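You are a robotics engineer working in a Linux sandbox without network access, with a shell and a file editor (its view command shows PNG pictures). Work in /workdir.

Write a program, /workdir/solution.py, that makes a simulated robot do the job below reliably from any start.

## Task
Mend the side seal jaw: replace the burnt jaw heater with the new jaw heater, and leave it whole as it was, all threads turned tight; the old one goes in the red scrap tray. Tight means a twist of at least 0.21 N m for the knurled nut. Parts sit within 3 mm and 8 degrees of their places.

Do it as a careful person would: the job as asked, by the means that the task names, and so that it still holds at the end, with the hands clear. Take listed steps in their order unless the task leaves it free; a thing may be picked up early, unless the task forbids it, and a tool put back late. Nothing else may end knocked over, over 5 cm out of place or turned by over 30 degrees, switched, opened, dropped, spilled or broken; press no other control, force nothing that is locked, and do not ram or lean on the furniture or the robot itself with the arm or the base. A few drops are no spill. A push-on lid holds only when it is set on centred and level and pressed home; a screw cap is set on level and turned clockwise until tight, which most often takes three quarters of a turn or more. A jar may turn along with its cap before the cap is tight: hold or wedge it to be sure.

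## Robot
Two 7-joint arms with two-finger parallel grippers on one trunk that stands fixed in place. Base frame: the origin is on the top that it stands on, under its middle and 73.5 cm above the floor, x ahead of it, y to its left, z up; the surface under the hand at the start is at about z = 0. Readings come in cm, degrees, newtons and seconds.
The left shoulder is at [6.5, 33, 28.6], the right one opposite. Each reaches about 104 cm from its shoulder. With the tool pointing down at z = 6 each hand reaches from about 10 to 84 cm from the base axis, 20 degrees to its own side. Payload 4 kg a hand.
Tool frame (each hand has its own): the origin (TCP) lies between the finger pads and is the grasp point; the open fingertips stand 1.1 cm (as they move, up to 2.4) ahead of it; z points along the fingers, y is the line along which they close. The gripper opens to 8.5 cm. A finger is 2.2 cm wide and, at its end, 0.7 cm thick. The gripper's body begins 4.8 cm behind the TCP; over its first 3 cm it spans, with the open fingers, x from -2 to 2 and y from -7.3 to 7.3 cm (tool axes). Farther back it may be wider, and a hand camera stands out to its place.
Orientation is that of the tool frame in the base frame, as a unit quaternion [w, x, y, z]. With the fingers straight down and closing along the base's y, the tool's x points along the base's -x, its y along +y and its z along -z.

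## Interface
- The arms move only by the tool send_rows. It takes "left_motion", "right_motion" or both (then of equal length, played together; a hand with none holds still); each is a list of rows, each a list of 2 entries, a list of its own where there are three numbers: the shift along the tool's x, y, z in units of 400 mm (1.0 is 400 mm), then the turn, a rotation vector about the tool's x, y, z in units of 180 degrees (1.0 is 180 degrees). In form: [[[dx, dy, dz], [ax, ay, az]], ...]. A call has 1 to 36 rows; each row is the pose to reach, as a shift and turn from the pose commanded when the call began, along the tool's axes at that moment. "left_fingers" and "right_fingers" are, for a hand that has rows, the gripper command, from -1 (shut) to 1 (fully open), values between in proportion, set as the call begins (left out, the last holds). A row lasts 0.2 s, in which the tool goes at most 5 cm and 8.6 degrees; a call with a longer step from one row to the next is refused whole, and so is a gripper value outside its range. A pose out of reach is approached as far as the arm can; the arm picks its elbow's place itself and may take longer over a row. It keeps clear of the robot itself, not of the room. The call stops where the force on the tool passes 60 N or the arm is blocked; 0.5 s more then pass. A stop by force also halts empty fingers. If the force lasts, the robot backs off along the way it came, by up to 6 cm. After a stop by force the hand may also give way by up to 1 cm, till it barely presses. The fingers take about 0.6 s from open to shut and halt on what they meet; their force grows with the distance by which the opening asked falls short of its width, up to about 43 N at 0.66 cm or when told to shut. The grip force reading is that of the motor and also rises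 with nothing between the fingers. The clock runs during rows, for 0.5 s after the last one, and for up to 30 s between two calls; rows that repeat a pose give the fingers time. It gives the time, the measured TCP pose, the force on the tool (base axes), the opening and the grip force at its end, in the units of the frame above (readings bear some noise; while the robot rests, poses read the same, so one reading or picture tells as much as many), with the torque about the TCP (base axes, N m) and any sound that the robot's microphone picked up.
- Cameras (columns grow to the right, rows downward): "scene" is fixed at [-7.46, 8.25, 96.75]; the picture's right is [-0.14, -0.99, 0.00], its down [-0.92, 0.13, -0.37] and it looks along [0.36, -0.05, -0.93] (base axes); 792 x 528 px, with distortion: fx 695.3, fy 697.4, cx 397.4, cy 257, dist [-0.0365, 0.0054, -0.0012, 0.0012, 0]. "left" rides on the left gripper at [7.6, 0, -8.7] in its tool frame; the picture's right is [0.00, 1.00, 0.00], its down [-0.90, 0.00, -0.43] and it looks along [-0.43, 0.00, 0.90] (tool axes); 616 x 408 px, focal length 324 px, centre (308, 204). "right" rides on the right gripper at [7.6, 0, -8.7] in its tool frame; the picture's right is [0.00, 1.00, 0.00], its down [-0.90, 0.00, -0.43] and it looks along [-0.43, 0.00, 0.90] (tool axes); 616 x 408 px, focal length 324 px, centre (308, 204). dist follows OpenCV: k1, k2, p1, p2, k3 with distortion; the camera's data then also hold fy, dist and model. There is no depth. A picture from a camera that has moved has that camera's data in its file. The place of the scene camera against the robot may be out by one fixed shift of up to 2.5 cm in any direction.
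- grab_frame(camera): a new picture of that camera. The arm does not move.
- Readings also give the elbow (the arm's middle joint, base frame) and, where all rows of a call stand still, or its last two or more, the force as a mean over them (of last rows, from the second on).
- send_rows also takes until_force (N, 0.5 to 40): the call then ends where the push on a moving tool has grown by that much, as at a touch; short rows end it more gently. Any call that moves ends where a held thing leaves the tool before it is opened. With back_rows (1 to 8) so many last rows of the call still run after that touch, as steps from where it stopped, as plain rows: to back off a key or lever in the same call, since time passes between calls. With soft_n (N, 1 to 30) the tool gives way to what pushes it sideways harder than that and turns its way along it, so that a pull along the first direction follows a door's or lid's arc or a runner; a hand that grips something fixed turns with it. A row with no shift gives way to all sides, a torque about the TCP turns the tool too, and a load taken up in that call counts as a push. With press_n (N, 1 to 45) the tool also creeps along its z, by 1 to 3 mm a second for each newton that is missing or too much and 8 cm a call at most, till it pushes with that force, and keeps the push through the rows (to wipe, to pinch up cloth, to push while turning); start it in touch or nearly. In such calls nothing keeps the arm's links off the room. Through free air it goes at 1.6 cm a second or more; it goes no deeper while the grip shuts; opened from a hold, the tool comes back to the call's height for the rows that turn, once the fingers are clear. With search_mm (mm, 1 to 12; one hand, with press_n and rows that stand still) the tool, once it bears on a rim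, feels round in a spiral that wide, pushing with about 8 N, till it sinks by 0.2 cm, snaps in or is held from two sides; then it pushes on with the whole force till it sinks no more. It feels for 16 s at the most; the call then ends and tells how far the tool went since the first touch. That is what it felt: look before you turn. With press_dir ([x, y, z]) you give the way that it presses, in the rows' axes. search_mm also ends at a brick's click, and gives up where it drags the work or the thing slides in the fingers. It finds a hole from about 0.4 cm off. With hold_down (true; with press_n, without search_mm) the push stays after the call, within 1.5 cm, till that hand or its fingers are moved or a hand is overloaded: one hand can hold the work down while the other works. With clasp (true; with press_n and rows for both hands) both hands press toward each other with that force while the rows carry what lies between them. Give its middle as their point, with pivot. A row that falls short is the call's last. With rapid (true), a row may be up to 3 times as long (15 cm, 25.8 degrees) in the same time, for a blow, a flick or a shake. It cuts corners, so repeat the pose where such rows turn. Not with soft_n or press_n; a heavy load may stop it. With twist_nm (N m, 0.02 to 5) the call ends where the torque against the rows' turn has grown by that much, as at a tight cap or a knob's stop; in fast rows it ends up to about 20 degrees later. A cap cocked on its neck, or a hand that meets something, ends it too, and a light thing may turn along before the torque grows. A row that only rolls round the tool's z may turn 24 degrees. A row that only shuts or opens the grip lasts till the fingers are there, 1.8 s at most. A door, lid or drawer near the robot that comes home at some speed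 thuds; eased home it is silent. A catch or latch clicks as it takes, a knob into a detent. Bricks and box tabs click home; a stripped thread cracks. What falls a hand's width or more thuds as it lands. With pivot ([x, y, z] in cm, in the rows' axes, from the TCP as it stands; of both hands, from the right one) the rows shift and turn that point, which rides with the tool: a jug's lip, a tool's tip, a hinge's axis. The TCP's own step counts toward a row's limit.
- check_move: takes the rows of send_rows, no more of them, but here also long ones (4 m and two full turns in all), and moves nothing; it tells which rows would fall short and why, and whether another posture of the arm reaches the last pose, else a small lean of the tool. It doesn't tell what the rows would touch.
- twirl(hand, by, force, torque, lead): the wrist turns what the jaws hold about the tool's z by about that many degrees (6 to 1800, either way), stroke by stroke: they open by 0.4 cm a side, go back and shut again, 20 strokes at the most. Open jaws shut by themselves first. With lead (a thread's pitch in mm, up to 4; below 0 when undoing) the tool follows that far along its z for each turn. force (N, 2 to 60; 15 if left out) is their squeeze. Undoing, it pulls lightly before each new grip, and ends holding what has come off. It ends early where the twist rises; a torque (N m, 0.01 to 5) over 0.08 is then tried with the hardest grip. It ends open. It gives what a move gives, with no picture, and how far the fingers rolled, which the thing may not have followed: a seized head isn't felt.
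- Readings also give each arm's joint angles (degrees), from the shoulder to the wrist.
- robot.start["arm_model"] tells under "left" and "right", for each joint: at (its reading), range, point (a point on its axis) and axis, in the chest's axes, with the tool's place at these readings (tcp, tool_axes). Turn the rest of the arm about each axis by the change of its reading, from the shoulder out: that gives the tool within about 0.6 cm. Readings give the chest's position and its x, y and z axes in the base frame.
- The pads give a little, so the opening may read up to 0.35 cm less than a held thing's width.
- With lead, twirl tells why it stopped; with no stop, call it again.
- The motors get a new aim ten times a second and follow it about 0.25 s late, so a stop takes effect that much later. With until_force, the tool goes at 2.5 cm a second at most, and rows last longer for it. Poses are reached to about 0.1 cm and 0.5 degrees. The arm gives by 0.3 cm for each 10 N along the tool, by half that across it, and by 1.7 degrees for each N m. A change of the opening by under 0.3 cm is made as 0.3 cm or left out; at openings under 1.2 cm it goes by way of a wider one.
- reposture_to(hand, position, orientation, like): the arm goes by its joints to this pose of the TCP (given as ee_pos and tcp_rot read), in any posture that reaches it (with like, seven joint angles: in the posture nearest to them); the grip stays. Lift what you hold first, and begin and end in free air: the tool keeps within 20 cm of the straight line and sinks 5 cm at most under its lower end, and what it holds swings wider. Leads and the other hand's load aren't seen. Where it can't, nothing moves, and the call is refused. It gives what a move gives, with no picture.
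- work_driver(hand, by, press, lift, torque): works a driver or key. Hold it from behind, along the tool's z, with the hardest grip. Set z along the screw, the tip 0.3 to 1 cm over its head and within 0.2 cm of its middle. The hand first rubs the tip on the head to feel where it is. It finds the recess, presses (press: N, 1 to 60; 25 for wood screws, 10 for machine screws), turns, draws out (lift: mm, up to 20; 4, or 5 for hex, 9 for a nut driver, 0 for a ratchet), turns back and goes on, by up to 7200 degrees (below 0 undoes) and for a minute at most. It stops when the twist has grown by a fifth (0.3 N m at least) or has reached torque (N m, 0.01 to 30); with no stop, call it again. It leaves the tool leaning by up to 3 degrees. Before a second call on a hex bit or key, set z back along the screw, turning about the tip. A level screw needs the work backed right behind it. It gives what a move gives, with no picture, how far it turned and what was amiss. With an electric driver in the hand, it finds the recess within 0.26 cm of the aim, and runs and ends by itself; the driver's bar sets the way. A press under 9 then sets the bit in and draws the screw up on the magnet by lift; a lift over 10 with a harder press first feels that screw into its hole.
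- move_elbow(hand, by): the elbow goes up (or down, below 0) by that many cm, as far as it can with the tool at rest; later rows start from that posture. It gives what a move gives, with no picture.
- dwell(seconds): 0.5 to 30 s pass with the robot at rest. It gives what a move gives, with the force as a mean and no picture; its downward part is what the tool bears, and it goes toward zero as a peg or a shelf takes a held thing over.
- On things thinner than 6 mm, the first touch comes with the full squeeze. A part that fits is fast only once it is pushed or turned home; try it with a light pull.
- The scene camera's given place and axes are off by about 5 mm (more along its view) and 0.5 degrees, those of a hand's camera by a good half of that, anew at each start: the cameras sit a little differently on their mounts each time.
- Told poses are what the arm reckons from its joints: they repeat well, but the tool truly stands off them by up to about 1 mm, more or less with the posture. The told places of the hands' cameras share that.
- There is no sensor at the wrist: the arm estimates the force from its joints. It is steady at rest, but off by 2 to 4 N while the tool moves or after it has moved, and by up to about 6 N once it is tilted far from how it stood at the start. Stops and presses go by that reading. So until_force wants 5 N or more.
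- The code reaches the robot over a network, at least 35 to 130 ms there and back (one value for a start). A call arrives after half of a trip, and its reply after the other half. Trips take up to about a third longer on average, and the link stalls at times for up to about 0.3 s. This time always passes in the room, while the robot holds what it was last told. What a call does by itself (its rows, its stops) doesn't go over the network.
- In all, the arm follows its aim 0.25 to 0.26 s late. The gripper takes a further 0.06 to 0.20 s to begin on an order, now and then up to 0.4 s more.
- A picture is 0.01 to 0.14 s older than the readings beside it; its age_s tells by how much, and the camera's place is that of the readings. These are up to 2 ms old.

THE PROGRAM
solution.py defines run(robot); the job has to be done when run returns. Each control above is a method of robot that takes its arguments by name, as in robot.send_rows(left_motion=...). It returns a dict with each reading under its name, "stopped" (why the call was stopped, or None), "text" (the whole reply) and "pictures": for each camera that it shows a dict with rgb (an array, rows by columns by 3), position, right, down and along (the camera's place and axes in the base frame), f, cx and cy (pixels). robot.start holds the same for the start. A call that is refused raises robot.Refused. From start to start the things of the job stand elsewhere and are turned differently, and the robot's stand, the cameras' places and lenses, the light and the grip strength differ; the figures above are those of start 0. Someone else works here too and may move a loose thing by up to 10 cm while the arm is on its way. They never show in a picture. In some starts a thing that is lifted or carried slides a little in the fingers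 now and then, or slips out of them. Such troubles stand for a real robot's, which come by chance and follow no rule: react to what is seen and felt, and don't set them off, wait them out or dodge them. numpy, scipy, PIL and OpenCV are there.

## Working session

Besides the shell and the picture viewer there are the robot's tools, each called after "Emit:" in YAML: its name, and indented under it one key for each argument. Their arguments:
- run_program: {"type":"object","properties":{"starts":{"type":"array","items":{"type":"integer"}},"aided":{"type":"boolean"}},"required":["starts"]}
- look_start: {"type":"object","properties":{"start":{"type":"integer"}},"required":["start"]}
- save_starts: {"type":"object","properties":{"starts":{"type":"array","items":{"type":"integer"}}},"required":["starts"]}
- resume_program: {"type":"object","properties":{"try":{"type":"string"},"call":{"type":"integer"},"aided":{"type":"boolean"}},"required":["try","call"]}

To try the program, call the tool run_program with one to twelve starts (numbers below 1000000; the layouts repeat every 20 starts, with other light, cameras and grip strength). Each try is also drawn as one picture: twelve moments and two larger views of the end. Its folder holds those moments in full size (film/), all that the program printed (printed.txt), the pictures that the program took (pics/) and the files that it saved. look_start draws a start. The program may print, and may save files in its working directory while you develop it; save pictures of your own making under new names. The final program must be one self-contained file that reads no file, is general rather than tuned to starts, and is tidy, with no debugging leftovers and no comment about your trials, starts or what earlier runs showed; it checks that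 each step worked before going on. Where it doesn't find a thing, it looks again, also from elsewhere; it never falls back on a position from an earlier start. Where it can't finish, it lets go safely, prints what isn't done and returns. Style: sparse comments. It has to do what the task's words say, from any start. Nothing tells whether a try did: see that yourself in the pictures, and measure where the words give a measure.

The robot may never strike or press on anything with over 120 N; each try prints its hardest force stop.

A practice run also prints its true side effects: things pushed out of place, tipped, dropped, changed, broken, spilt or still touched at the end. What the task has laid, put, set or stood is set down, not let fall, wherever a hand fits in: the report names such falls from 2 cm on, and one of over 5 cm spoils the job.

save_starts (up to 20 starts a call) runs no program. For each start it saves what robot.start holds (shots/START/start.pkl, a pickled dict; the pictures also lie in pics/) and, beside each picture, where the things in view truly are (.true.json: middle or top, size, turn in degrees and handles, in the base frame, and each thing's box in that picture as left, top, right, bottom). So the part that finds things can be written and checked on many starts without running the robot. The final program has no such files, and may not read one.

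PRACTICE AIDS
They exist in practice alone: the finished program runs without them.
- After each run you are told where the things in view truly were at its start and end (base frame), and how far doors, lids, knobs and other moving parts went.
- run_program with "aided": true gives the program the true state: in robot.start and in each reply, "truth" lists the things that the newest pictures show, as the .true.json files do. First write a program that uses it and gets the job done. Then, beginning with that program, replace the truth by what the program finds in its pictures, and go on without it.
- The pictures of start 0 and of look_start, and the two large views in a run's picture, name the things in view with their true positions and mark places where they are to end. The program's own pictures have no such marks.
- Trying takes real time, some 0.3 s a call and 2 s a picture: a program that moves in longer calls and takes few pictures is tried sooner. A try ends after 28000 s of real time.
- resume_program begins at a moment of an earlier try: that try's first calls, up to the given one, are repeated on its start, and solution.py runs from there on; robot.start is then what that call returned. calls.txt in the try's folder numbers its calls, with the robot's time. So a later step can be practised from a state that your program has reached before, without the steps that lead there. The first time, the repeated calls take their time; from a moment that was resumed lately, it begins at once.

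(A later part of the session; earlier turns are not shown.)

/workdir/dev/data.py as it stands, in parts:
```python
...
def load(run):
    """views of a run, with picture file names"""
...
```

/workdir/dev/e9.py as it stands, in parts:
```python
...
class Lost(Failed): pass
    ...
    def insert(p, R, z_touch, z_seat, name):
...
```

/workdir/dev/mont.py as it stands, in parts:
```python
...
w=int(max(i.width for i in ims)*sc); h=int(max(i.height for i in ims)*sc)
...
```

```bash
cd /workdir; ls; ls dev runs | head -100; cat dev/motion.py
```

```text
dev
pics
runs
shots
solution.py
start0
dev:
data.py
dbg.py
e1.py
e2.py
e3.py
e4.py
e5.py
e6.py
e7.py
e8.py
e9.py
lib0.py
mont.py
motion.py
shapes.py
t1.py
t2.py
t3.py
t4.py
vision.py
vt.py

runs:
002_start0
003_start0
004_start0
005_start0
006_start0
007_start0
008_start0
009_start1
009_start12
009_start13
009_start15
009_start18
009_start2
009_start3
009_start4
009_start5
009_start6
009_start7
009_start9
010_start1
010_start2
010_start3
010_start4
010_start5
010_start6
010_start7
010_start9
011_start0
011_start10
011_start11
011_start13
011_start14
011_start16
011_start17
011_start18
011_start19
011_start26
011_start7
011_start8
import numpy as np
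import cv2
from scipy.spatial.transform import Rotation as Rot

UP = np.array([0., 0., 1.])
STILL = [[0., 0., 0.], [0., 0., 0.]]


class Failed(Exception):
    """A step did not work; the step above it may try again."""


class OutOfTime(Exception):
    pass


def wrap(deg, period=360.):
    return (deg + period / 2) % period - period / 2


def turn(axis, deg):
    return Rot.from_euler(axis, deg, degrees=True).as_matrix()


def heading(deg):
    return np.array([np.cos(np.radians(deg)), np.sin(np.radians(deg)), 0.])


def bearing(v):
    return float(np.degrees(np.arctan2(v[1], v[0])))


def at_height(p, z):
    return np.array([p[0], p[1], z], float)


def down(yaw, pitch=0.):
    """Fingers down, camera looking toward yaw; a positive pitch swings the fingers that way."""
    return turn('z', yaw) @ turn('y', 180 - pitch)


def yaw_pitch(R):
    yaw = bearing(R[:, 1]) - 90
    return yaw, float(np.degrees(np.arctan2(R[:, 2] @ heading(yaw), -R[2, 2])))


class Arm:
    UPPER, FORE, WRIST = 42.08, 31.43, 30.95

    def __init__(self, link, side):
        self.link, self.side = link, side
        self.sign = 1 if side == 'left' else -1
        self.shoulder = np.array([6., 33. * self.sign, 28.6])

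    def reading(self, name):
        return self.link.state[f'{self.side}_{name}']

    @property
    def p(self):
        return np.array(self.reading('ee_pos'), float)

    @property
    def R(self):
        return Rot.from_quat(np.roll(self.reading('tcp_rot'), -1)).as_matrix()

    @property
    def gap(self):
        return self.reading('finger_gap')

    @property
    def force(self):
        return np.array(self.reading('ft_force'), float)

    @property
    def joints(self):
        return np.array(self.reading('joint angles'), float)

    def posture(self, p, R):
        """Joint angles with the elbow up, and the distance from shoulder to wrist."""
        w = p - self.WRIST * R[:, 2] - self.shoulder
        d = np.linalg.norm(w)
        q4 = np.arccos(np.clip((d * d - self.UPPER ** 2 - self.FORE ** 2) / (2 * self.UPPER * self.FORE), -1, 1))
        q2 = np.arccos(w[2] / d) - np.arctan2(self.FORE * np.sin(q4), self.UPPER + self.FORE * np.cos(q4))
        q1, q2, q4 = bearing(w), np.degrees(q2), np.degrees(q4)
        M = (turn('z', q1) @ turn('y', q2 + q4)).T @ R @ np.diag([-1., -1., 1.])
        q5, q6, q7 = bearing(M[:, 2]), np.degrees(np.arccos(np.clip(M[2, 2], -1, 1))), bearing([-M[2, 0], M[2, 1]])
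        return np.array([-self.sign * q1, q2, 0., q4, self.sign * q5, q6, self.sign * q7]), d

    def margin(self, p, R):
        """How far a pose lies inside the arm's reach, roughly in cm."""
        q, d = self.posture(p, R)
        return min(d - 24.8, 73. - d, (112 - q[5]) / 4, (q[5] - 4) / 2, (165 - abs(q[6])) / 6, (130 - abs(q[4])) / 6)

    def easy_yaw(self, p):
        """The yaw at which the last joint is in mid range."""
        return bearing(p - self.shoulder) + 180

    def send(self, rows, gap=None, **options):
        rows = [[[float(v) / 40 for v in s], [float(v) / 180 for v in t]] for s, t in rows]
        if gap is not None:
            options[f'{self.side}_fingers'] = float(np.clip(gap / 4.25 - 1, -1, 1))
        return self.link.call('send_rows', **{f'{self.side}_motion': rows}, **options)

    def follow(self, poses, gap=None, **options):
        """Plays absolute poses as rows; returns why it stopped, if it did."""
        for k in range(0, len(poses), 30):
            p0, R0 = self.p, self.R
            if np.linalg.norm(poses[k][0] - p0) > 4.9 or Rot.from_matrix(R0.T @ poses[k][1]).magnitude() > np.radians(8.55):
                return 'fell short'
            rows = [(R0.T @ (p - p0), Rot.from_matrix(R0.T @ R).as_rotvec(degrees=True)) for p, R in poses[k:k + 30][:36]]
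            stop = self.send(rows, gap, **options)['stopped']
            if stop:
                return stop
        return None

    def line(self, p, R=None, step=3., gap=None, **options):
        p0, R0 = self.p, self.R
        w = np.zeros(3) if R is None else Rot.from_matrix(R0.T @ R).as_rotvec()
        n = int(max(np.linalg.norm(p - p0) / step, np.degrees(np.linalg.norm(w)) / 7)) + 1
        poses = [(p0 + (p - p0) * t, R0 @ Rot.from_rotvec(w * t).as_matrix()) for t in np.arange(1, n + 1) / n]
        return self.follow(poses, gap, **options)

    def arc(self, p, R, gap=None):
        """Goes round the shoulder and turns the way that keeps the last joint in range."""
        def polar(p, R):
            yaw, pitch = yaw_pitch(R)
            v = p - self.shoulder
            return np.array([np.hypot(v[0], v[1]), bearing(v), p[2], wrap(yaw - self.easy_yaw(p)), pitch])
        a, b = polar(self.p, self.R), polar(p, R)
        joint = -self.sign * self.joints[6]
        if abs(a[4]) < 10 and abs(a[3] - joint) > 180:
            a[3] += 360 * np.sign(joint)
        d = b - a
        length = np.linalg.norm([d[0], np.radians(d[1]) * max(a[0], b[0]), d[2]])
        n = int(max(length / 4, np.hypot(d[1] + d[3], d[4]) / 7.5)) + 1
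        poses = []
        for t in np.arange(1, n + 1) / n:
            r, az, z, rel, pitch = a + d * t
            poses.append((at_height(self.shoulder + r * heading(az), z), down(az + 180 + rel, pitch)))
        for k in range(0, n, 20):
            stop = self.follow(poses[k:k + 20], gap)
            if stop:
                return stop
        return None

    def repose(self, p, R):
        self.link.call('reposture_to', hand=self.side, position=[float(v) for v in p],
                       orientation=[float(v) for v in np.roll(Rot.from_matrix(R).as_quat(), 1)],
                       like=[float(v) for v in self.posture(p, R)[0]])

    def fingers(self, gap):
        self.send([STILL], gap)

    def roll(self, deg, sink=0., gap=None, step=23.5, **options):
        """Turns about the tool's axis, clockwise seen from above; the fingers move first."""
        n = int(abs(deg) / step) + 1
        rows = [([0, 0, sink * t], [0, 0, deg * t]) for t in np.arange(1, n + 1) / n]
        return self.send([STILL] * (gap is not None) + rows, gap, **options)['stopped']


class Link:
    MAX_CLOCK, MAX_CALLS = 3000., 2500

    def __init__(self, robot):
        self.robot, self.state, self.calls = robot, dict(robot.start), 0

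    def call(self, name, **args):
        self.calls += 1
        if self.calls > self.MAX_CALLS or self.state['clock'] > self.MAX_CLOCK:
            raise OutOfTime
        reply = getattr(self.robot, name)(**args)
        self.state.update(reply)
        return reply
```

```bash
cd /workdir; cat dev/e9.py; cat dev/dbg.py
```

```text
import json, traceback
class Lost(Failed): pass
def seg_dist(p, c, yaw, hl, hw=0.):
    e = heading(yaw)[:2]; d = np.asarray(p)[..., :2] - np.asarray(c)[:2]
    u, v = np.abs(d @ e) - hl, np.abs(d @ np.array([-e[1], e[0]])) - hw
    return np.hypot(np.maximum(u, 0), np.maximum(v, 0))
def run(robot):
    Link.MAX_CLOCK = 1100; Link.MAX_CALLS = 1000
    link = Link(robot); L = Arm(link, 'left'); Rr = Arm(link, 'right')
    T = {}; logf = open('log.txt', 'w'); views = []
    rng = np.random.default_rng(int(L.p[0] * 1000))
    def log(*a): print(*a, file=logf, flush=True)
    def both(*a): log(*a); print(*a)
    def st(tag):
        s = link.state
        log(tag, 'c', link.calls, 't', s['clock'], A.p.tolist(), 'F', A.force.tolist(), 'g', A.gap, 'J', np.round(A.joints).astype(int).tolist(), (s['stopped'] or '')[:110], s.pop('heard', ''))
    def snap(A, tag):
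        r = shot(A); pic = r['pictures'][A.side]
        for t in r['truth']: T[t['name']] = t
        views.append(dict(tag=tag, call=link.calls, side=A.side, p=A.p.tolist(), R=A.R.tolist(), gap=A.gap, truth=r['truth'], **{k: np.array(v).tolist() for k, v in pic.items() if k != 'rgb'}))
        json.dump(views, open('views.json', 'w'))
        return r['truth']
    def near(tr, name, p):
        c = [t for t in tr if t['name'] == name]
        return min(c, key=lambda t: np.linalg.norm(np.array(t['centre']) - p)) if c else None
    for A, p in ((Rr, V(45, -18, 38)), (L, V(42, 20, 38))):
        A.line(at_height(A.p, max(A.p[2], 37)))
        A.repose(p, down(180))
    tr = snap(Rr, 'survey') + snap(L, 'survey') + robot.start['truth']
    for t in robot.start['truth']: T.setdefault(t['name'], t)
    J = {}
    def jaw_update():
        t = T['side seal jaw']; c = at_height(t['centre'], 0)
        if J and np.linalg.norm(c - J['c']) > 0.6: both('JAW MOVED', J['c'], c)
        J['c'], J['yaw'] = c, t['yaw']; J['e'] = heading(t['yaw'])
    jaw_update(); c, e = J['c'], J['e']
    new = at_height([t for t in tr if t['name'] == 'jaw heater' and t['centre'][2] < 6][0]['centre'], 5)
    def score(A): return min(A.margin(c + s * e + z * UP, down(A.easy_yaw(c))) for s, z in ((-4.5, 15), (4.5, 15), (-2, 11.6), (2, 11.6), (-4.5, 22), (4.5, 22)))
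    A, B = (L, Rr) if score(L) > min(score(Rr), 3) else (Rr, L)
    park = at_height(B.shoulder + 34 * heading(B.sign * 40), 36); B.arc(park, down(B.easy_yaw(park)))
    def along(p, yaw): return A.easy_yaw(p) + wrap(yaw - A.easy_yaw(p), 180)
    def check(stop):
        if stop and 'left the tool' in stop: raise Lost(stop)
        if stop: st('STOP'); raise Failed(stop)
    def settle(p, R):
        for k in range(2):
            if np.linalg.norm(A.p - p) > 0.06 or Rot.from_matrix(R.T @ A.R).magnitude() > 0.005: check(A.line(p, R))
    def glide(p, R, gap=None):
        p0 = A.p; yaw0, pitch0 = yaw_pitch(A.R); yaw1, pitch1 = yaw_pitch(R)
        a, b = wrap(yaw0 - A.easy_yaw(p0)), wrap(yaw1 - A.easy_yaw(p))
        n = int(max(np.linalg.norm(p - p0) / 3, (abs(b - a) + abs(wrap(A.easy_yaw(p) - A.easy_yaw(p0))) * 1.5 + abs(pitch1 - pitch0)) / 7.5)) + 1
        r0, r1 = (np.linalg.norm((q - A.shoulder)[:2]) for q in (p0, p))
        poses = []
        for t in np.arange(1, n + 1) / n:
            q = p0 + (p - p0) * t; v = at_height(q - A.shoulder, 0); r = np.linalg.norm(v)
            q = q + v / r * max(0, min(r0, r1, 28) - r)
            poses.append((q, down(A.easy_yaw(q) + a + (b - a) * t, pitch0 + (pitch1 - pitch0) * t)))
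        check(A.follow(poses, gap))
    def travel(p, R, clear=19.5, gap=None):
        if np.linalg.norm((p - A.p)[:2]) > 1 or Rot.from_matrix(R.T @ A.R).magnitude() > 0.2:
            if A.p[2] < clear - 0.3: check(A.line(at_height(A.p, clear), step=2))
            glide(at_height(p, max(p[2], clear)), R, gap)
        check(A.line(p, R, step=2, gap=gap)); settle(p, R)
    def look_jaw(tag, side=0., z=20., clear=19.5, gap=None):
        for k in range(3):
            c = J['c']; R = down(along(c, J['yaw']))
            travel(c + side * R[:, 1] + z * UP, R, clear, gap); tr = snap(A, tag); jaw_update()
            if np.linalg.norm(J['c'] - c) < 1: return tr
    for d, z in ((-70, 21), (70, 21), (0, 28)):
        travel(c + z * UP, down(A.easy_yaw(c) + d)); snap(A, 'calib')
    parked = []
    def spot(hl):
        g = np.stack(np.meshgrid(np.arange(12, 60.), np.arange(-38, 55.), indexing='ij'), -1).reshape(-1, 2)
        best = None
        for q in g:
            p = at_height(q, 2.6); yaw = A.easy_yaw(p)
            if A.margin(p, down(yaw)) < 3 or A.margin(at_height(p, 20), down(yaw)) < 2 or np.linalg.norm((p - A.shoulder)[:2]) < 28: continue
            pts = np.array([p + s * hl * heading(yaw) for s in (-1, 0, 1)])
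            tray, hol, lf = T['scrap tray'], T['heater holder'], T['leaflet']
            room = min(seg_dist(p, J['c'], J['yaw'], 5) - 14, seg_dist(pts, J['c'], J['yaw'], 8, 5).min() - 4, seg_dist(p, lf['centre'], lf['yaw'], 21, 9.7) - 10, seg_dist(pts, lf['centre'], lf['yaw'], 21, 9.7).min() - 4,
                       seg_dist(pts, tray['centre'], tray['yaw'], 8.5, 5.8).min() - 6, seg_dist(pts, hol['centre'], hol['yaw'], 9, 2.5).min() - 6, np.linalg.norm((p - new)[:2]) - 11,
                       np.hypot(*q) - 18, np.linalg.norm((p - B.shoulder)[:2]) - 20, *[seg_dist(pts, pc, py, ph).min() - 7 for pc, py, ph in parked])
            s = min(room, 0) * 10 - np.linalg.norm((p - J['c'])[:2])
            if best is None or s > best[0]: best = (s, p, yaw, room)
        log('spot', best); parked.append((best[1], best[2], hl)); return at_height(best[1], 0), best[2]
    KIND = {'knurled nut': dict(grip=1.8, half=0.8, hl=0, open=4.6, seat=13.7, ride=1.5), 'heat guard': dict(grip=2.15, half=1.4, hl=5, open=6.4, seat=11.5, ride=1.8),
            'terminal bar': dict(grip=1.75, half=0.8, hl=5, open=5, seat=11.8, ride=3.4)}
    def in_hand(name, tag):
        t = near(snap(A, tag), name, A.p - 3 * UP)
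        rel = A.R.T @ (t['centre'] - A.p) if t else None
        log('  in hand', tag, name, None if t is None else (np.round(rel, 2).tolist(), t['tilt'], round(wrap(t['yaw'] - yaw_pitch(A.R)[0], 180), 1)))
        if A.gap < 1: raise Lost('empty')
        return rel, t
    def set_down(name, p, yaw):
        K = KIND[name]; travel(p + 12 * UP, down(yaw)); rel, t = in_hand(name, 'held:' + name)
        z = rel[2] + K['half']; check(A.line(p + (z + 0.5) * UP, step=2))
        stop = A.line(p + (max(z, 2.75) - 0.3) * UP, step=0.1, until_force=6); st('set down')
        A.fingers(K['open']); A.line(p + 10 * UP, step=2); t = near(snap(A, 'table:' + name), name, p); log('  parked', t['centre'], t['tilt'])
        return np.array(t['centre']), t['yaw']
    def pick(name, p, yaw):
        K = KIND[name]
        for k in range(3):
            R = down(along(p, yaw) if K['hl'] else A.easy_yaw(p))
            travel(at_height(p, 10), R, gap=K['open']); t = near(snap(A, 'table:' + name), name, p)
            if t is None or np.linalg.norm(t['centre'] - p) > 5:
                travel(at_height(p, 26), R); t = near(snap(A, 'find:' + name), name, p)
            d = np.linalg.norm(t['centre'] - p); p, yaw = np.array(t['centre']), t['yaw']
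            if d < 0.5: break
            both('MOVED', name, d, t)
        if t['tilt'] > 10 or p[2] > 2: raise Failed(f'awkward {t}')
        R = down(along(p, yaw) if K['hl'] else A.easy_yaw(p))
        travel(at_height(p, max(p[2] + K['grip'], 2.6)), R); A.fingers(0); st('picked')
        check(A.line(A.p + 2 * UP, step=1))
    def lost(name, why):
        st('LOST'); p = A.p; A.line(at_height(p, 28), gap=8.5); A.link.call('dwell', seconds=1); t = near(snap(A, 'lost:' + name), name, at_height(p, 1))
        both('LOST', name, 'at', p, 't', link.state['clock'], '->', t and (t['centre'], t['yaw'], t['tilt']), str(why)[:40])
        if t is None: raise Failed('not found')
        return np.array(t['centre']), t['yaw']
    def stow(name):
        K = KIND[name]; p, yaw = spot(K['hl'])
        try:
            check(A.line(at_height(A.p, A.p[2] + 4), step=0.7)); in_hand(name, 'held:' + name)
            return set_down(name, p, yaw)
        except Lost as why:
            return lost(name, why)
    def strokes(n, deg, axis, z0, z1, gap):
        for k in range(n):
            A.roll(deg, (z0 - z1) / n, gap=gap)
            if k in (0, n - 1): st('stroke')
            A.roll(-deg, gap=3.8)
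        st('strokes done')
    def unscrew(end):
        look_jaw('jaw', gap=5); n = J['c'] + 4.55 * end * J['e']; R = down(A.easy_yaw(n) - 75)
        travel(n + 15.5 * UP, R, clear=18, gap=3.8)
        strokes(15, -150, n, 15.5, 16.1, 2.1)
        for k in range(3):
            A.roll(-75, gap=2.1); A.fingers(0)
            stop = A.line(A.p + 1 * UP, step=0.25, until_force=8); st('pull')
            if not stop: return stow('knurled nut')
            both('still on'); A.line(at_height(A.p, 16.1)); A.roll(75, gap=3.8); strokes(2, -150, n, 16.1, 16.1, 2.1)
        raise Failed('nut stuck')
    def take_off(name):
        K = KIND[name]; look_jaw('jaw', gap=K['open']); R = down(along(J['c'], J['yaw']))
        travel(J['c'] + (K['seat'] + K['grip']) * UP, R); A.fingers(0); st('gripped')
        return stow(name)
    def insert(p, R, z_touch, z_seat, name):
        off = rng.normal(0, 0.1, 3) * [1, 1, 0]; p = p + off
        travel(at_height(p, z_touch + 0.6), R, clear=z_touch + 0.6); snap(A, 'over:' + name)
        stop = A.line(at_height(p, z_touch - 0.7), R, step=0.15, until_force=6); st('touch')
        how = 'straight'
        if stop:
            A.send([STILL] * 5, press_n=8, search_mm=5); st('search'); how = 'search'
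        if A.p[2] < z_touch - 0.3:
            if A.p[2] > z_seat + 0.8: A.line(at_height(A.p, z_seat + 0.5), step=0.4, until_force=8); st('slide')
            A.line(at_height(A.p, z_seat - 0.4), step=0.1, until_force=8); st('seat')
        both('insert', name, np.round(off[:2], 2), how, 'left', round(A.p[2] - z_seat, 2), 'shift', np.round((A.p - p + off)[:2], 2))
        snap(A, 'seated:' + name)
        return A.p[2] - z_seat < 0.35
    def put_on(name, p, yaw, end=0):
        K = KIND[name]
        for k in range(4):
            try:
                pick(name, p, yaw)
                look_jaw('jaw+' + name, side=5, z=22); rel, t = in_hand(name, 'held:' + name); rel[1] = 0
                n = J['c'] + 4.55 * end * J['e']
                R = down(along(n, J['yaw']) if K['hl'] else A.easy_yaw(n) + 72)
                seat = K['seat'] + (0.6 if end else 0) + rel[2]
                for j in range(3):
                    if insert(n - at_height(R @ rel, 0), R, K['seat'] + K['ride'] + rel[2], seat, name): break
                    A.line(at_height(A.p, K['seat'] + K['ride'] + rel[2] + 0.6), step=0.5)
                else: raise Failed('insert')
                A.fingers(3.8 if end else K['open']); return n, R
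            except Lost as why:
                p, yaw = lost(name, why)
        raise Failed('put on')
    try:
        nuts = [unscrew(end) for end in (1, -1)]
        guard = take_off('heat guard'); bar = take_off('terminal bar')
        look_jaw('bare', gap=5); side = np.sign((np.array(T['burnt jaw heater']['centre']) - J['c']) @ J['e'])
        b = J['c'] + 2.1 * side * J['e']; R = down(along(b, J['yaw']))
        travel(b + 11.6 * UP, R, gap=3.5); A.fingers(0); st('burnt')
        try:
            check(A.line(b + 19 * UP, step=1)); in_hand('burnt jaw heater', 'held:burnt')
            tray = T['scrap tray']; tc = at_height(tray['centre'], 0); yaw = along(tc, tray['yaw'])
            travel(tc + 24.5 * UP, down(yaw), clear=24.5); rel, t = in_hand('burnt jaw heater', 'tray'); tray = T['scrap tray']
            if np.linalg.norm(at_height(tray['centre'], 0) - tc) > 0.5: both('TRAY MOVED', tc, tray)
            tc = at_height(tray['centre'], 0); yaw = along(tc, tray['yaw'])
            def pose(pitch):
                R = down(yaw, pitch); tip = tc + 3.8 * np.sign(pitch) * heading(yaw) + 0.7 * UP
                return tip - (rel[2] + 4.3) * R[:, 2], R
            pitch = max((30, -30), key=lambda v: A.margin(*pose(v))); p, R = pose(pitch); log('pitch', pitch, A.margin(p, R))
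            glide(p + 8 * UP, R); check(A.line(p + 0.8 * UP, R, step=1.5)); A.line(p - 0.8 * UP, R, step=0.15, until_force=6); st('tray touch')
            A.fingers(3.6); st('released'); A.line(A.p + 10 * UP, step=1.5); glide(tc + 20 * UP, down(yaw), gap=6); snap(A, 'tray done'); log(T['burnt jaw heater'])
        except Lost as why:
            lost('burnt jaw heater', why)
        for k in range(3):
            R = down(A.easy_yaw(new)); travel(at_height(new, 20), R, gap=4.5); t = near(snap(A, 'holder'), 'jaw heater', new); d = np.linalg.norm(t['centre'] - new); new = np.array(t['centre'])
            if d < 0.5: break
            both('MOVED heater', d, t)
        travel(at_height(new, 13), R); snap(A, 'holder'); travel(at_height(new, 9.4), R); A.fingers(0); st('new')
        try:
            check(A.line(A.p + 4 * UP, step=1)); in_hand('jaw heater', 'held:heater')
            look_jaw('jaw+heater', side=4, z=24.5, clear=24.5); rel, t = in_hand('jaw heater', 'held:heater'); rel[1] = 0
            b = J['c'] + 2.1 * side * J['e']; R = down(along(b, J['yaw'])); glide(b + 24.5 * UP, R)
            for j in range(3):
                if insert(b - at_height(R @ rel, 0), R, 9 + 4.3 + rel[2], 7.2 + rel[2], 'heater'): break
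                A.line(at_height(A.p, 14 + rel[2]), step=0.5)
            else: raise Failed('heater insert')
            A.fingers(3.5)
        except Lost as why:
            lost('jaw heater', why)
        look_jaw('bare', gap=5)
        put_on('terminal bar', *bar); look_jaw('jaw'); put_on('heat guard', *guard); look_jaw('jaw')
        for end, nut in zip((1, -1), nuts):
            n, R = put_on('knurled nut', *nut, end=end)
            A.line(at_height(A.p, 20), step=2); snap(A, 'nut loose'); jaw_update(); n = J['c'] + 4.55 * end * J['e']
            travel(n + 16.1 * UP, R)
            strokes(15, 142, n, 16.1, 15.5, 2.5)
            for k in range(4):
                r = link.call('twirl', hand=A.side, by=140, force=25, torque=0.4, lead=1); st('twirl'); log('  rolled', r.get('fingers rolled'), r.get('strokes'))
                if r['stopped'] and 'rose' in r['stopped']: break
                travel(n + 15.5 * UP, R, clear=0)
            both('tight' if r['stopped'] else 'NOT TIGHT', k, r['stopped'])
            look_jaw('jaw', gap=6)
        A.line(A.p + 12 * UP); print('DONE')
    except (Failed, OutOfTime) as why:
        both('FAILED', repr(why)); log(traceback.format_exc())


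def show(r, names=None):
    print('   ', '; '.join(f"{t['name']} {t.get('centre')} y{t['yaw']} t{t.get('tilt')}" for t in r.get('truth', []) if names is None or t['name'] in names))
def brief(A, tag):
    s = A.link.state
    print(tag, 't', s['clock'], A.p.tolist(), 'F', A.force.tolist(), 'Tz', A.reading('wrist_torque')[2], 'g', A.gap, 'J', np.round(A.joints).astype(int).tolist(), (s['stopped'] or '')[:60], *[f'{k}={v}' for k, v in s.items() if 'sound' in k or 'heard' in k])
def shot(A):
    return A.link.call('grab_frame', camera=A.side)
def V(*a): return np.array(a, float)
```

```bash
cd /workdir; cat dev/vision.py; cat dev/shapes.py; cat dev/vt.py; cat dev/data.py
```

```text
class Pose:
    def __init__(self, p, R=np.eye(3)):
        self.p, self.R = np.array(p, float), np.array(R, float)

    def __mul__(self, other):
        return Pose(self.p + self.R @ other.p, self.R @ other.R)

    def inverse(self):
        return Pose(-self.R.T @ self.p, self.R.T)

    def apply(self, points):
        return points @ self.R.T + self.p

    def nudged(self, d):
        """Shifted and turned along its own axes."""
        return self * Pose(d[:3], Rot.from_rotvec(d[3:]).as_matrix())

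    @property
    def yaw(self):
        return bearing(self.R[:, 0])


def flat(p, yaw):
    return Pose(p, turn('z', yaw))


# Shapes are lists of upright convex prisms: (outline, bottom, top, tint).

def block(length, width, z0, z1, tint, x=0., y=0.):
    return [(np.array([[1, 1], [-1, 1], [-1, -1], [1, -1]]) * [length / 2, width / 2] + [x, y], z0, z1, tint)]


def rod(diameter, z0, z1, tint, x=0.):
    a = np.linspace(0, 2 * np.pi, 28, endpoint=False)
    return [(np.stack([np.cos(a), np.sin(a)], 1) * diameter / 2 + [x, 0], z0, z1, tint)]


def holes(diameter, z, xs=(0,), facing=1):
    return [prism for x in xs for prism in rod(diameter, z, z + 0.005 * facing, 'hole', x)]


def moved(shape, x=0., z=0.):
    return [(outline + [x, 0], z0 + z, z1 + z, tint) for outline, z0, z1, tint in shape]


class Model:
    """Points along the edges of a shape, each with the two faces that meet there."""

    def __init__(self, shape, spacing=0.3):
        self.shape, self.planes, rows = shape, [], []
        for index, (outline, z0, z1, tint) in enumerate(shape):
            corners = np.c_[outline, np.zeros(len(outline))]
            sides = np.roll(corners, -1, 0) - corners
            normals = np.cross(sides, UP) / np.linalg.norm(sides, axis=1)[:, None]
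            if tint != 'hole':
                self.planes.append((np.vstack([normals, UP, -UP]), np.r_[(normals * corners).sum(1), z1, -z0]))
            for k, (corner, side, normal) in enumerate(zip(corners, sides, normals)):
                if tint == 'hole':
                    edges = [(corner + z1 * UP, side, *[np.sign(z1 - z0) * UP] * 2)]
                else:
                    edges = [(corner + z1 * UP, side, normal, UP), (corner + z0 * UP, side, normal, -UP),
                             (corner + z0 * UP, (z1 - z0) * UP, normal, normals[k - 1])]
                for start, span, a, b in edges:
                    length = np.linalg.norm(span)
                    n = int(length / spacing + 0.987)
                    rows += [np.r_[start + span * (j + 0.5) / n, span / length, a, b, length / n, index] for j in range(n)]
        rows = np.array(rows)
        p, a, b = rows[:, :3], rows[:, 6:9] * 0.02, rows[:, 9:12] * 0.02
        flush = (self.contains(p + a - b) | self.contains(p - a + b)) & ~self.contains(p + a + b) & ((a * b).sum(1) < 1e-4)
        rows = rows[~flush]
        self.points, self.tangents, self.faces = rows[:, :3], rows[:, 3:6], (rows[:, 6:9], rows[:, 9:12])
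        self.length, self.owner = rows[:, 12], rows[:, 13].astype(int)
        self.tints = np.array([prism[3] for prism in shape])[self.owner]
        self.crease = ((self.faces[0] * self.faces[1]).sum(1) < 0.7) | (self.tints == 'hole')

    def contains(self, points):
        return np.any([(points @ normals.T < offsets).all(1) for normals, offsets in self.planes], 0)

    def hides(self, points, eye):
        """Which of the points the shape hides from the eye; all in the shape's own frame."""
        hidden, rays = np.zeros(len(points), bool), eye - points
        for normals, offsets in self.planes:
            inside, rate = offsets - 0.03 - points @ normals.T, rays @ normals.T
            t = inside / np.where(np.abs(rate) < 1e-9, 1e-9, rate)
            hidden |= np.where(rate < 0, t, 0).max(1) < np.where(rate < 0, 1, t).min(1)
        return hidden

    def in_sight(self, eye):
        a, b = (((eye - self.points) * face).sum(1) > 0 for face in self.faces)
        index = np.flatnonzero((a ^ b) | (a & b & self.crease))
        return index[~self.hides(self.points[index], eye)]


def finger_reach(gap):
    return float(np.interp(gap, [2.8, 4.2, 6.4, 8.5], [2.38, 2.22, 1.8, 1.1]))


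def hand_shape(gap):
    tip, shape = finger_reach(gap), block(4, 15, -7, -5.3, None)
    for s in (1, -1):
        shape += block(2.3, 1.4, -6, tip + 0.1, None, y=s * (gap / 2 + 0.65)) + block(3, 2, -6, tip - 3.3, None, y=s * (gap / 2 + 1.1))
        shape += block(2.6, 6, -6, tip - 4, None, y=s * (gap / 2 + 3.3))
    return shape


class View:
    """A picture from a hand camera, with the hand and what it holds masked out."""

    def __init__(self, picture, tool, gap, mount, held=None):
        rgb = np.ascontiguousarray(picture['rgb'])
        self.f, self.centre = picture['f'], np.array([picture['cx'], picture['cy']]) - 0.5
        if picture.get('dist') is not None:
            K = np.array([[self.f, 0, self.centre[0]], [0, picture.get('fy', self.f), self.centre[1]], [0, 0, 1]])
            rgb = cv2.undistort(rgb, K, np.array(picture['dist']), None, np.array([K[0], [0, self.f, self.centre[1]], K[2]]))
        self.rgb = cv2.GaussianBlur(rgb.astype(np.float32), (0, 0), 0.8)
        self.slopes = [cv2.Sobel(self.rgb, -1, dx, 1 - dx, scale=1 / 8) for dx in (1, 0)]
        self.told = Pose(picture['position'], np.array([picture[k] for k in ('right', 'down', 'along')]).T)
        self.camera, self.tool = self.told * mount, tool
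        self.clear = 1 - self.outline(hand_shape(gap), tool)
        if held:
            self.clear &= 1 - cv2.dilate(self.outline(held[0].shape, tool * held[1]), np.ones((5, 5), np.uint8))

    def pixels(self, points):
        q = self.camera.inverse().apply(points)
        return q[..., :2] / np.maximum(q[..., 2:], 0.5) * self.f + self.centre

    def outline(self, shape, pose):
        mask = np.zeros(self.rgb.shape[:2], np.uint8)
        for outline, z0, z1, _ in shape:
            corners = pose.apply(np.vstack([np.c_[outline, np.full(len(outline), z)] for z in (z0, z1)]))
            cv2.fillConvexPoly(mask, cv2.convexHull(np.round(self.pixels(corners)).astype(np.int32)), 1)
        return mask

    @staticmethod
    def sample(image, uv, how=cv2.INTER_LINEAR):
        return cv2.remap(image, uv.astype(np.float32), None, how, borderMode=cv2.BORDER_CONSTANT)

    def edges(self, model, pose, reach):
        """For each edge point in sight: its offset in pixels to the best edge near it, and how that offset changes with the pose."""
        index = model.in_sight(pose.inverse().apply(self.camera.p))
        seen_from = self.camera.inverse() * pose
        q = seen_from.apply(model.points[index])
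        uv = q[:, :2] / q[:, 2:] * self.f + self.centre
        h, w = self.clear.shape
        ok = (q[:, 2] > 2) & (np.abs(uv - [w / 2, h / 2]) < [w / 2 - 4, h / 2 - 4]).all(1)
        ok[ok] = self.clear[tuple(np.round(uv[ok, ::-1]).astype(int).T)] > 0
        index, q, uv = index[ok], q[ok], uv[ok]
        if len(index) == 0:
            return None
        t = model.tangents[index] @ seen_from.R.T
        t = t[:, :2] - q[:, :2] / q[:, 2:] * t[:, 2:]
        size = np.linalg.norm(t, axis=1)
        t /= size[:, None] + 1e-9
        n = t[:, ::-1] * [1, -1]
        steps = np.arange(-reach - 1, reach + 1.1, 0.5)
        gx, gy = (self.sample(g, uv[:, None] + steps[:, None] * n[:, None]) for g in self.slopes)
        across, along = (np.linalg.norm(gx * d[:, None, None, 0] + gy * d[:, None, None, 1], axis=2) for d in (n, t))
        middle = across[:, 1:-1]
        peak = (middle >= across[:, :-2]) & (middle > across[:, 2:]) & (middle > 2 * along[:, 1:-1]) & (middle > 4)
        worth = peak * np.minimum(middle, 25) ** 0.5 * np.exp(-0.7 * (steps[1:-1] / reach) ** 2)
        k, rows = worth.argmax(1) + 1, np.arange(len(index))
        a, b, c = (across[rows, k + j] for j in (-1, 0, 1))
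        found = worth.max(1) > 0
        offset = np.where(found, steps[k] + 0.25 * (a - c) / np.minimum(a - 2 * b + c, -1e-6), 99.)
        pull = np.c_[n, -(n * q[:, :2]).sum(1) / q[:, 2]] * self.f / q[:, 2:]
        local = pull @ seen_from.R
        weight = np.minimum(model.length[index] * size * self.f / q[:, 2], 6) / 6
        return dict(index=index, uv=uv, normal=n, offset=offset, weight=weight, strength=np.minimum(b / 15, 1),
                    by_pose=np.c_[local, np.cross(model.points[index], local)], by_camera=-np.c_[pull, np.cross(q, pull)])


def fit(model, pose, views, freedom, reaches=(8, 5, 3, 2, 2), mount_freedom=None):
    """Moves the pose, within the spreads in freedom (cm, degrees), till the model's edges lie on those in the pictures."""
    spread = np.r_[freedom, np.full(6, 1e-5) if mount_freedom is None else mount_freedom] * np.tile([1, 1, 1, np.pi / 180, np.pi / 180, np.pi / 180], 2)
    total, start, cameras = np.zeros(12), pose, [view.camera for view in views]
    for reach in reaches:
        found = [e for e in (view.edges(model, pose, reach) for view in views) if e]
        if not found:
            break
        J = np.vstack([np.c_[e['by_pose'], e['by_camera']] for e in found])
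        offset, weight = np.concatenate([e['offset'] for e in found]), np.concatenate([e['weight'] * e['strength'] for e in found])
        step = np.zeros(12)
        for scale in (1.5, 1, 0.7, 0.5, 0.5):
            w = weight * np.maximum(1 - ((offset - J @ step) / (scale * reach + 0.3)) ** 2, 0) ** 2 * (offset < 90)
            step = np.linalg.solve(J.T @ (J * w[:, None]) + np.diag(spread ** -2), J.T @ (w * offset) - total / spread ** 2)
        total += step
        pose = start.nudged(total[:6])
        for view, camera in zip(views, cameras):
            view.camera = camera.nudged(total[6:])
    return pose


def support(model, pose, view, owners=None):
    """The share of the model's outline in sight that has an edge on it in the picture."""
    e = view.edges(model, pose, 1.5)
    if e is None:
        return 0.
    weight = e['weight'] if owners is None else e['weight'] * np.isin(model.owner[e['index']], owners)
    return float((weight * (np.abs(e['offset']) < 1.2)).sum() / (weight.sum() + 2))


STUD, BORE, SOCKET = 4.59, 2.1, 6.75
NUT = rod(2.7, -0.8, 0.8, 'steel') + holes(0.66, 0.8) + holes(0.66, -0.8, facing=-1)
BAR = block(11.36, 2.8, -0.8, 0.8, 'brown') + holes(0.73, 0.8, (STUD, -STUD)) + holes(0.84, 0.8, (BORE, -BORE))
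GUARD = (block(12.4, 4.2, 1.14, 1.4, 'yellow') + holes(0.8, 1.4, (STUD, -STUD))
         + block(12.4, 0.26, -1.4, 1.14, 'yellow', y=1.97) + block(12.4, 0.26, -1.4, 1.14, 'yellow', y=-1.97))
HEATER = rod(1.2, -4.3, 1.8, 'steel') + rod(1.59, 1.8, 3.64, 'head') + rod(0.39, 3.64, 4.33, 'copper')
JAW = block(15.86, 9.8, 0, 1.2, 'white') + block(11.2, 3.55, 1.2, 9, 'yellow') + rod(1.17, 9, 10.88, 'green')
for x in (STUD, -STUD):
    JAW += rod(1.37, 9, 10.95, 'steel', x) + rod(0.54, 10.95, 14.3, 'steel', x)
HOLDER = block(18, 5, 0, 3.3, 'white') + holes(1.35, 3.3, (-SOCKET, 2.25, 6.75)) + holes(0.75, 3.3, (-2.25,))
TRAY = block(18.1, 12.6, 4.6, 5, 'red') + block(15.6, 10.1, 5, 5.005, 'hole')
import sys, glob, json, time
sys.path.insert(0, '/workdir/dev')
import data
for f in ('motion', 'vision', 'shapes'): exec(open(f'/workdir/dev/{f}.py').read())
np.set_printoptions(precision=2, suppress=True, linewidth=200)
def mk(w, mount=None, held=None):
    pic = dict(w, rgb=cv2.imread(w['file'])[..., ::-1])
    v = View(pic, Pose(w['p'], w['R']), w['gap'], mount or Pose([0, 0, 0]), held); v.raw = pic['rgb']; v.w = w
    return v
def tr(w, name, near=None):
    c = [t for t in w['truth'] if t['name'] == name]
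    if not c: return None
    return min(c, key=lambda t: np.linalg.norm(np.array(t['centre']) - (near if near is not None else 0)))
def draw(view, items, s=3, box=None):
    im = cv2.resize(np.ascontiguousarray(view.raw[..., ::-1]), None, fx=s, fy=s, interpolation=cv2.INTER_CUBIC)
    cs, _ = cv2.findContours(cv2.resize(1 - view.clear, None, fx=s, fy=s), cv2.RETR_LIST, cv2.CHAIN_APPROX_NONE); cv2.drawContours(im, cs, -1, (255, 0, 255), 1)
    uvs = []
    for model, pose in items:
        e = view.edges(model, pose, 1.5)
        if e is None: continue
        uvs.append(e['uv'])
        for uv, o in zip(e['uv'], e['offset']):
            cv2.circle(im, tuple(np.round((uv + 0.5) * s - 0.5).astype(int)), 1, (0, 160, 0) if abs(o) < 1.2 else (0, 0, 255), -1)
    if box:
        c = (np.vstack(uvs).min(0) + np.vstack(uvs).max(0)) / 2 * s if uvs else np.array(im.shape[1::-1]) / 2
        im = cv2.getRectSubPix(im, (int(box[0] * s), int(box[1] * s)), tuple(map(float, np.round(c) + 0.5)))
    return im
def sheet(ims, nc, out='/workdir/pics/m1.png'):
    ims = ims + [ims[0] * 0] * (-len(ims) % nc)
    cv2.imwrite(out, np.vstack([np.hstack(ims[k:k + nc]) for k in range(0, len(ims), nc)]))
import json, glob, os, numpy as np, cv2
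def load(run):
    """views of a run, with picture file names"""
    v = json.load(open(f'{run}/views.json'))
    if 'call' not in v[0]:
        fs = sorted(glob.glob(f'{run}/v[0-9]*.png'))
    else:
        fs = sorted(f for f in glob.glob(f'{run}/pics/*.png') if not os.path.basename(f).startswith('000_'))
        fs.sort(key=lambda f: int(os.path.basename(f).split('_')[0]))
    assert len(fs) == len(v), (run, len(fs), len(v))
    for w, f in zip(v, fs): w['file'] = f
    return v
```

View /workdir/start0/pics/000_scene.png

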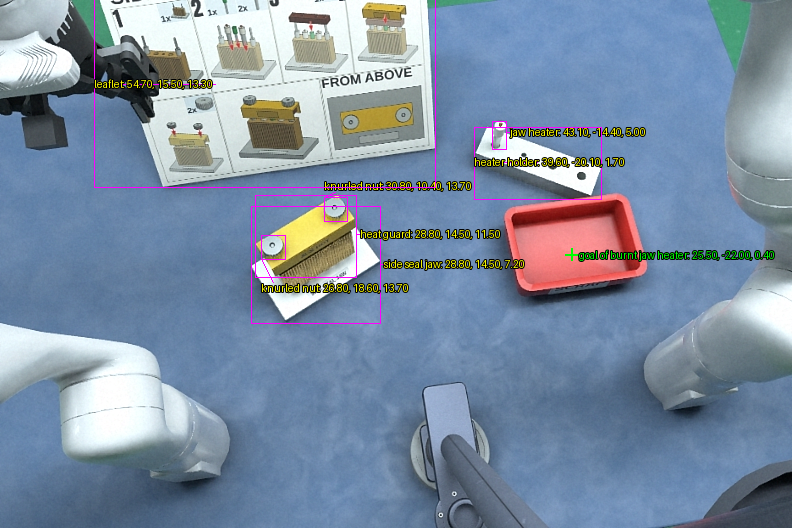

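```bash
cd /workdir; nproc; free -g | head -2; python3 -c "
import sys; sys.path.insert(0,'dev')
import data,glob
fs=[]
for r in sorted(glob.glob('runs/011_*'))[:6]:
    v=data.load(r); fs+= [w['file'] for w in v if w['tag']=='survey']
print(' '.join(fs))
" > /tmp/fs; python3 dev/mont.py pics/m1.png 0.8 4 $(cat /tmp/fs); cat dev/mont.py; ls shots shots/0 shots/0/pics; python3 -c "
import sys; sys.path.insert(0,'dev')
import data
v=data.load('runs/011_start10'); print([(i,w['tag']) for i,w in enumerate(v)])
print(v[0]['truth'])
"
```

```text
2
               total        used        free      shared  buff/cache   available
Mem:               3           0           3           0           0           3
import sys
from PIL import Image
out=sys.argv[1]; sc=float(sys.argv[2]); nc=int(sys.argv[3]); fs=sys.argv[4:]
ims=[Image.open(f).convert('RGB') for f in fs]
w=int(max(i.width for i in ims)*sc); h=int(max(i.height for i in ims)*sc)
im=Image.new('RGB',(w*nc,h*((len(ims)+nc-1)//nc)))
for k,i in enumerate(ims): im.paste(i.resize((int(i.width*sc),int(i.height*sc)),Image.LANCZOS),((k%nc)*w,(k//nc)*h))
im.save(out)
shots:
0
1
10
11
12
13
14
15
16
17
18
19
2
3
4
5
6
7
8
9

shots/0:
pics
start.pkl

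shots/0/pics:
000_left.json
000_left.png
000_left.true.json
000_right.json
000_right.png
000_right.true.json
000_scene.json
000_scene.png
000_scene.true.json
[(0, 'survey'), (1, 'survey'), (2, 'calib'), (3, 'calib'), (4, 'calib'), (5, 'jaw'), (6, 'held:knurled nut'), (7, 'held:knurled nut'), (8, 'table:knurled nut'), (9, 'jaw'), (10, 'held:knurled nut'), (11, 'held:knurled nut'), (12, 'table:knurled nut'), (13, 'jaw'), (14, 'held:heat guard'), (15, 'held:heat guard'), (16, 'table:heat guard'), (17, 'jaw'), (18, 'held:terminal bar'), (19, 'held:terminal bar'), (20, 'table:terminal bar'), (21, 'bare'), (22, 'held:burnt'), (23, 'tray'), (24, 'tray done'), (25, 'holder'), (26, 'holder'), (27, 'held:heater'), (28, 'jaw+heater'), (29, 'held:heater'), (30, 'over:heater'), (31, 'seated:heater'), (32, 'bare'), (33, 'table:terminal bar'), (34, 'jaw+terminal bar'), (35, 'held:terminal bar'), (36, 'over:terminal bar'), (37, 'seated:terminal bar'), (38, 'jaw'), (39, 'table:heat guard'), (40, 'jaw+heat guard'), (41, 'held:heat guard'), (42, 'over:heat guard'), (43, 'seated:heat guard'), (44, 'jaw'), (45, 'table:knurled nut'), (46, 'jaw+knurled nut'), (47, 'held:knurled nut'), (48, 'over:knurled nut'), (49, 'seated:knurled nut'), (50, 'nut loose'), (51, 'jaw'), (52, 'table:knurled nut'), (53, 'jaw+knurled nut'), (54, 'held:knurled nut'), (55, 'over:knurled nut'), (56, 'seated:knurled nut'), (57, 'nut loose'), (58, 'jaw')]
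[{'name': 'side seal jaw', 'centre': [28.6, 1.2, 7.2], 'size': [16.0, 10.0, 14.4], 'yaw': -146.0, 'tilt': 0, 'foot_top_z': [0.0, 14.4]}, {'name': 'jaw heater', 'centre': [43.2, -13.8, 5.0], 'size': [1.6, 1.6, 8.6], 'yaw': -103.0, 'tilt': 0, 'foot_top_z': [0.7, 9.3]}, {'name': 'jaw heater', 'centre': [26.9, 0.0, 7.2], 'size': [1.6, 1.6, 8.6], 'yaw': -146.0, 'tilt': 0, 'foot_top_z': [2.9, 11.5]}, {'name': 'heat probe', 'centre': [28.6, 1.2, 7.9], 'size': [1.2, 1.2, 6.0], 'yaw': -146.0, 'tilt': 0, 'foot_top_z': [4.9, 10.9]}, {'name': 'heat guard', 'centre': [28.6, 1.2, 11.5], 'size': [12.4, 4.2, 2.8], 'yaw': -146.0, 'tilt': 0, 'foot_top_z': [10.1, 12.9]}, {'name': 'knurled nut', 'centre': [32.4, 3.8, 13.7], 'size': [2.8, 2.8, 1.6], 'yaw': -146.0, 'tilt': 0, 'foot_top_z': [12.9, 14.5]}, {'name': 'knurled nut', 'centre': [24.8, -1.4, 13.7], 'size': [2.8, 2.8, 1.6], 'yaw': -146.0, 'tilt': 0, 'foot_top_z': [12.9, 14.5]}, {'name': 'burnt jaw heater', 'centre': [30.4, 2.4, 7.2], 'size': [1.6, 1.6, 8.6], 'yaw': -146.0, 'tilt': 0, 'foot_top_z': [2.9, 11.5]}, {'name': 'red scrap tray', 'top': [25.5, -22.0, 0.4], 'size': [14.6, 9.1], 'yaw': -90.0}, {'name': 'heater holder', 'centre': [41.7, -20.4, 1.7], 'size': [18.0, 5.0, 3.3], 'yaw': -103.0, 'tilt': 0, 'foot_top_z': [0.0, 3.3]}, {'name': 'leaflet', 'centre': [60.0, 6.6, 13.3], 'size': [42.0, 19.3, 26.5], 'yaw': -93.0, 'tilt': 0, 'foot_top_z': [0.0, 26.5]}, {'name': 'scrap tray', 'centre': [25.5, -22.0, 2.5], 'size': [17.0, 11.5, 5.0], 'yaw': -90.0, 'tilt': 0, 'foot_top_z': [0.0, 5.0]}]
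```

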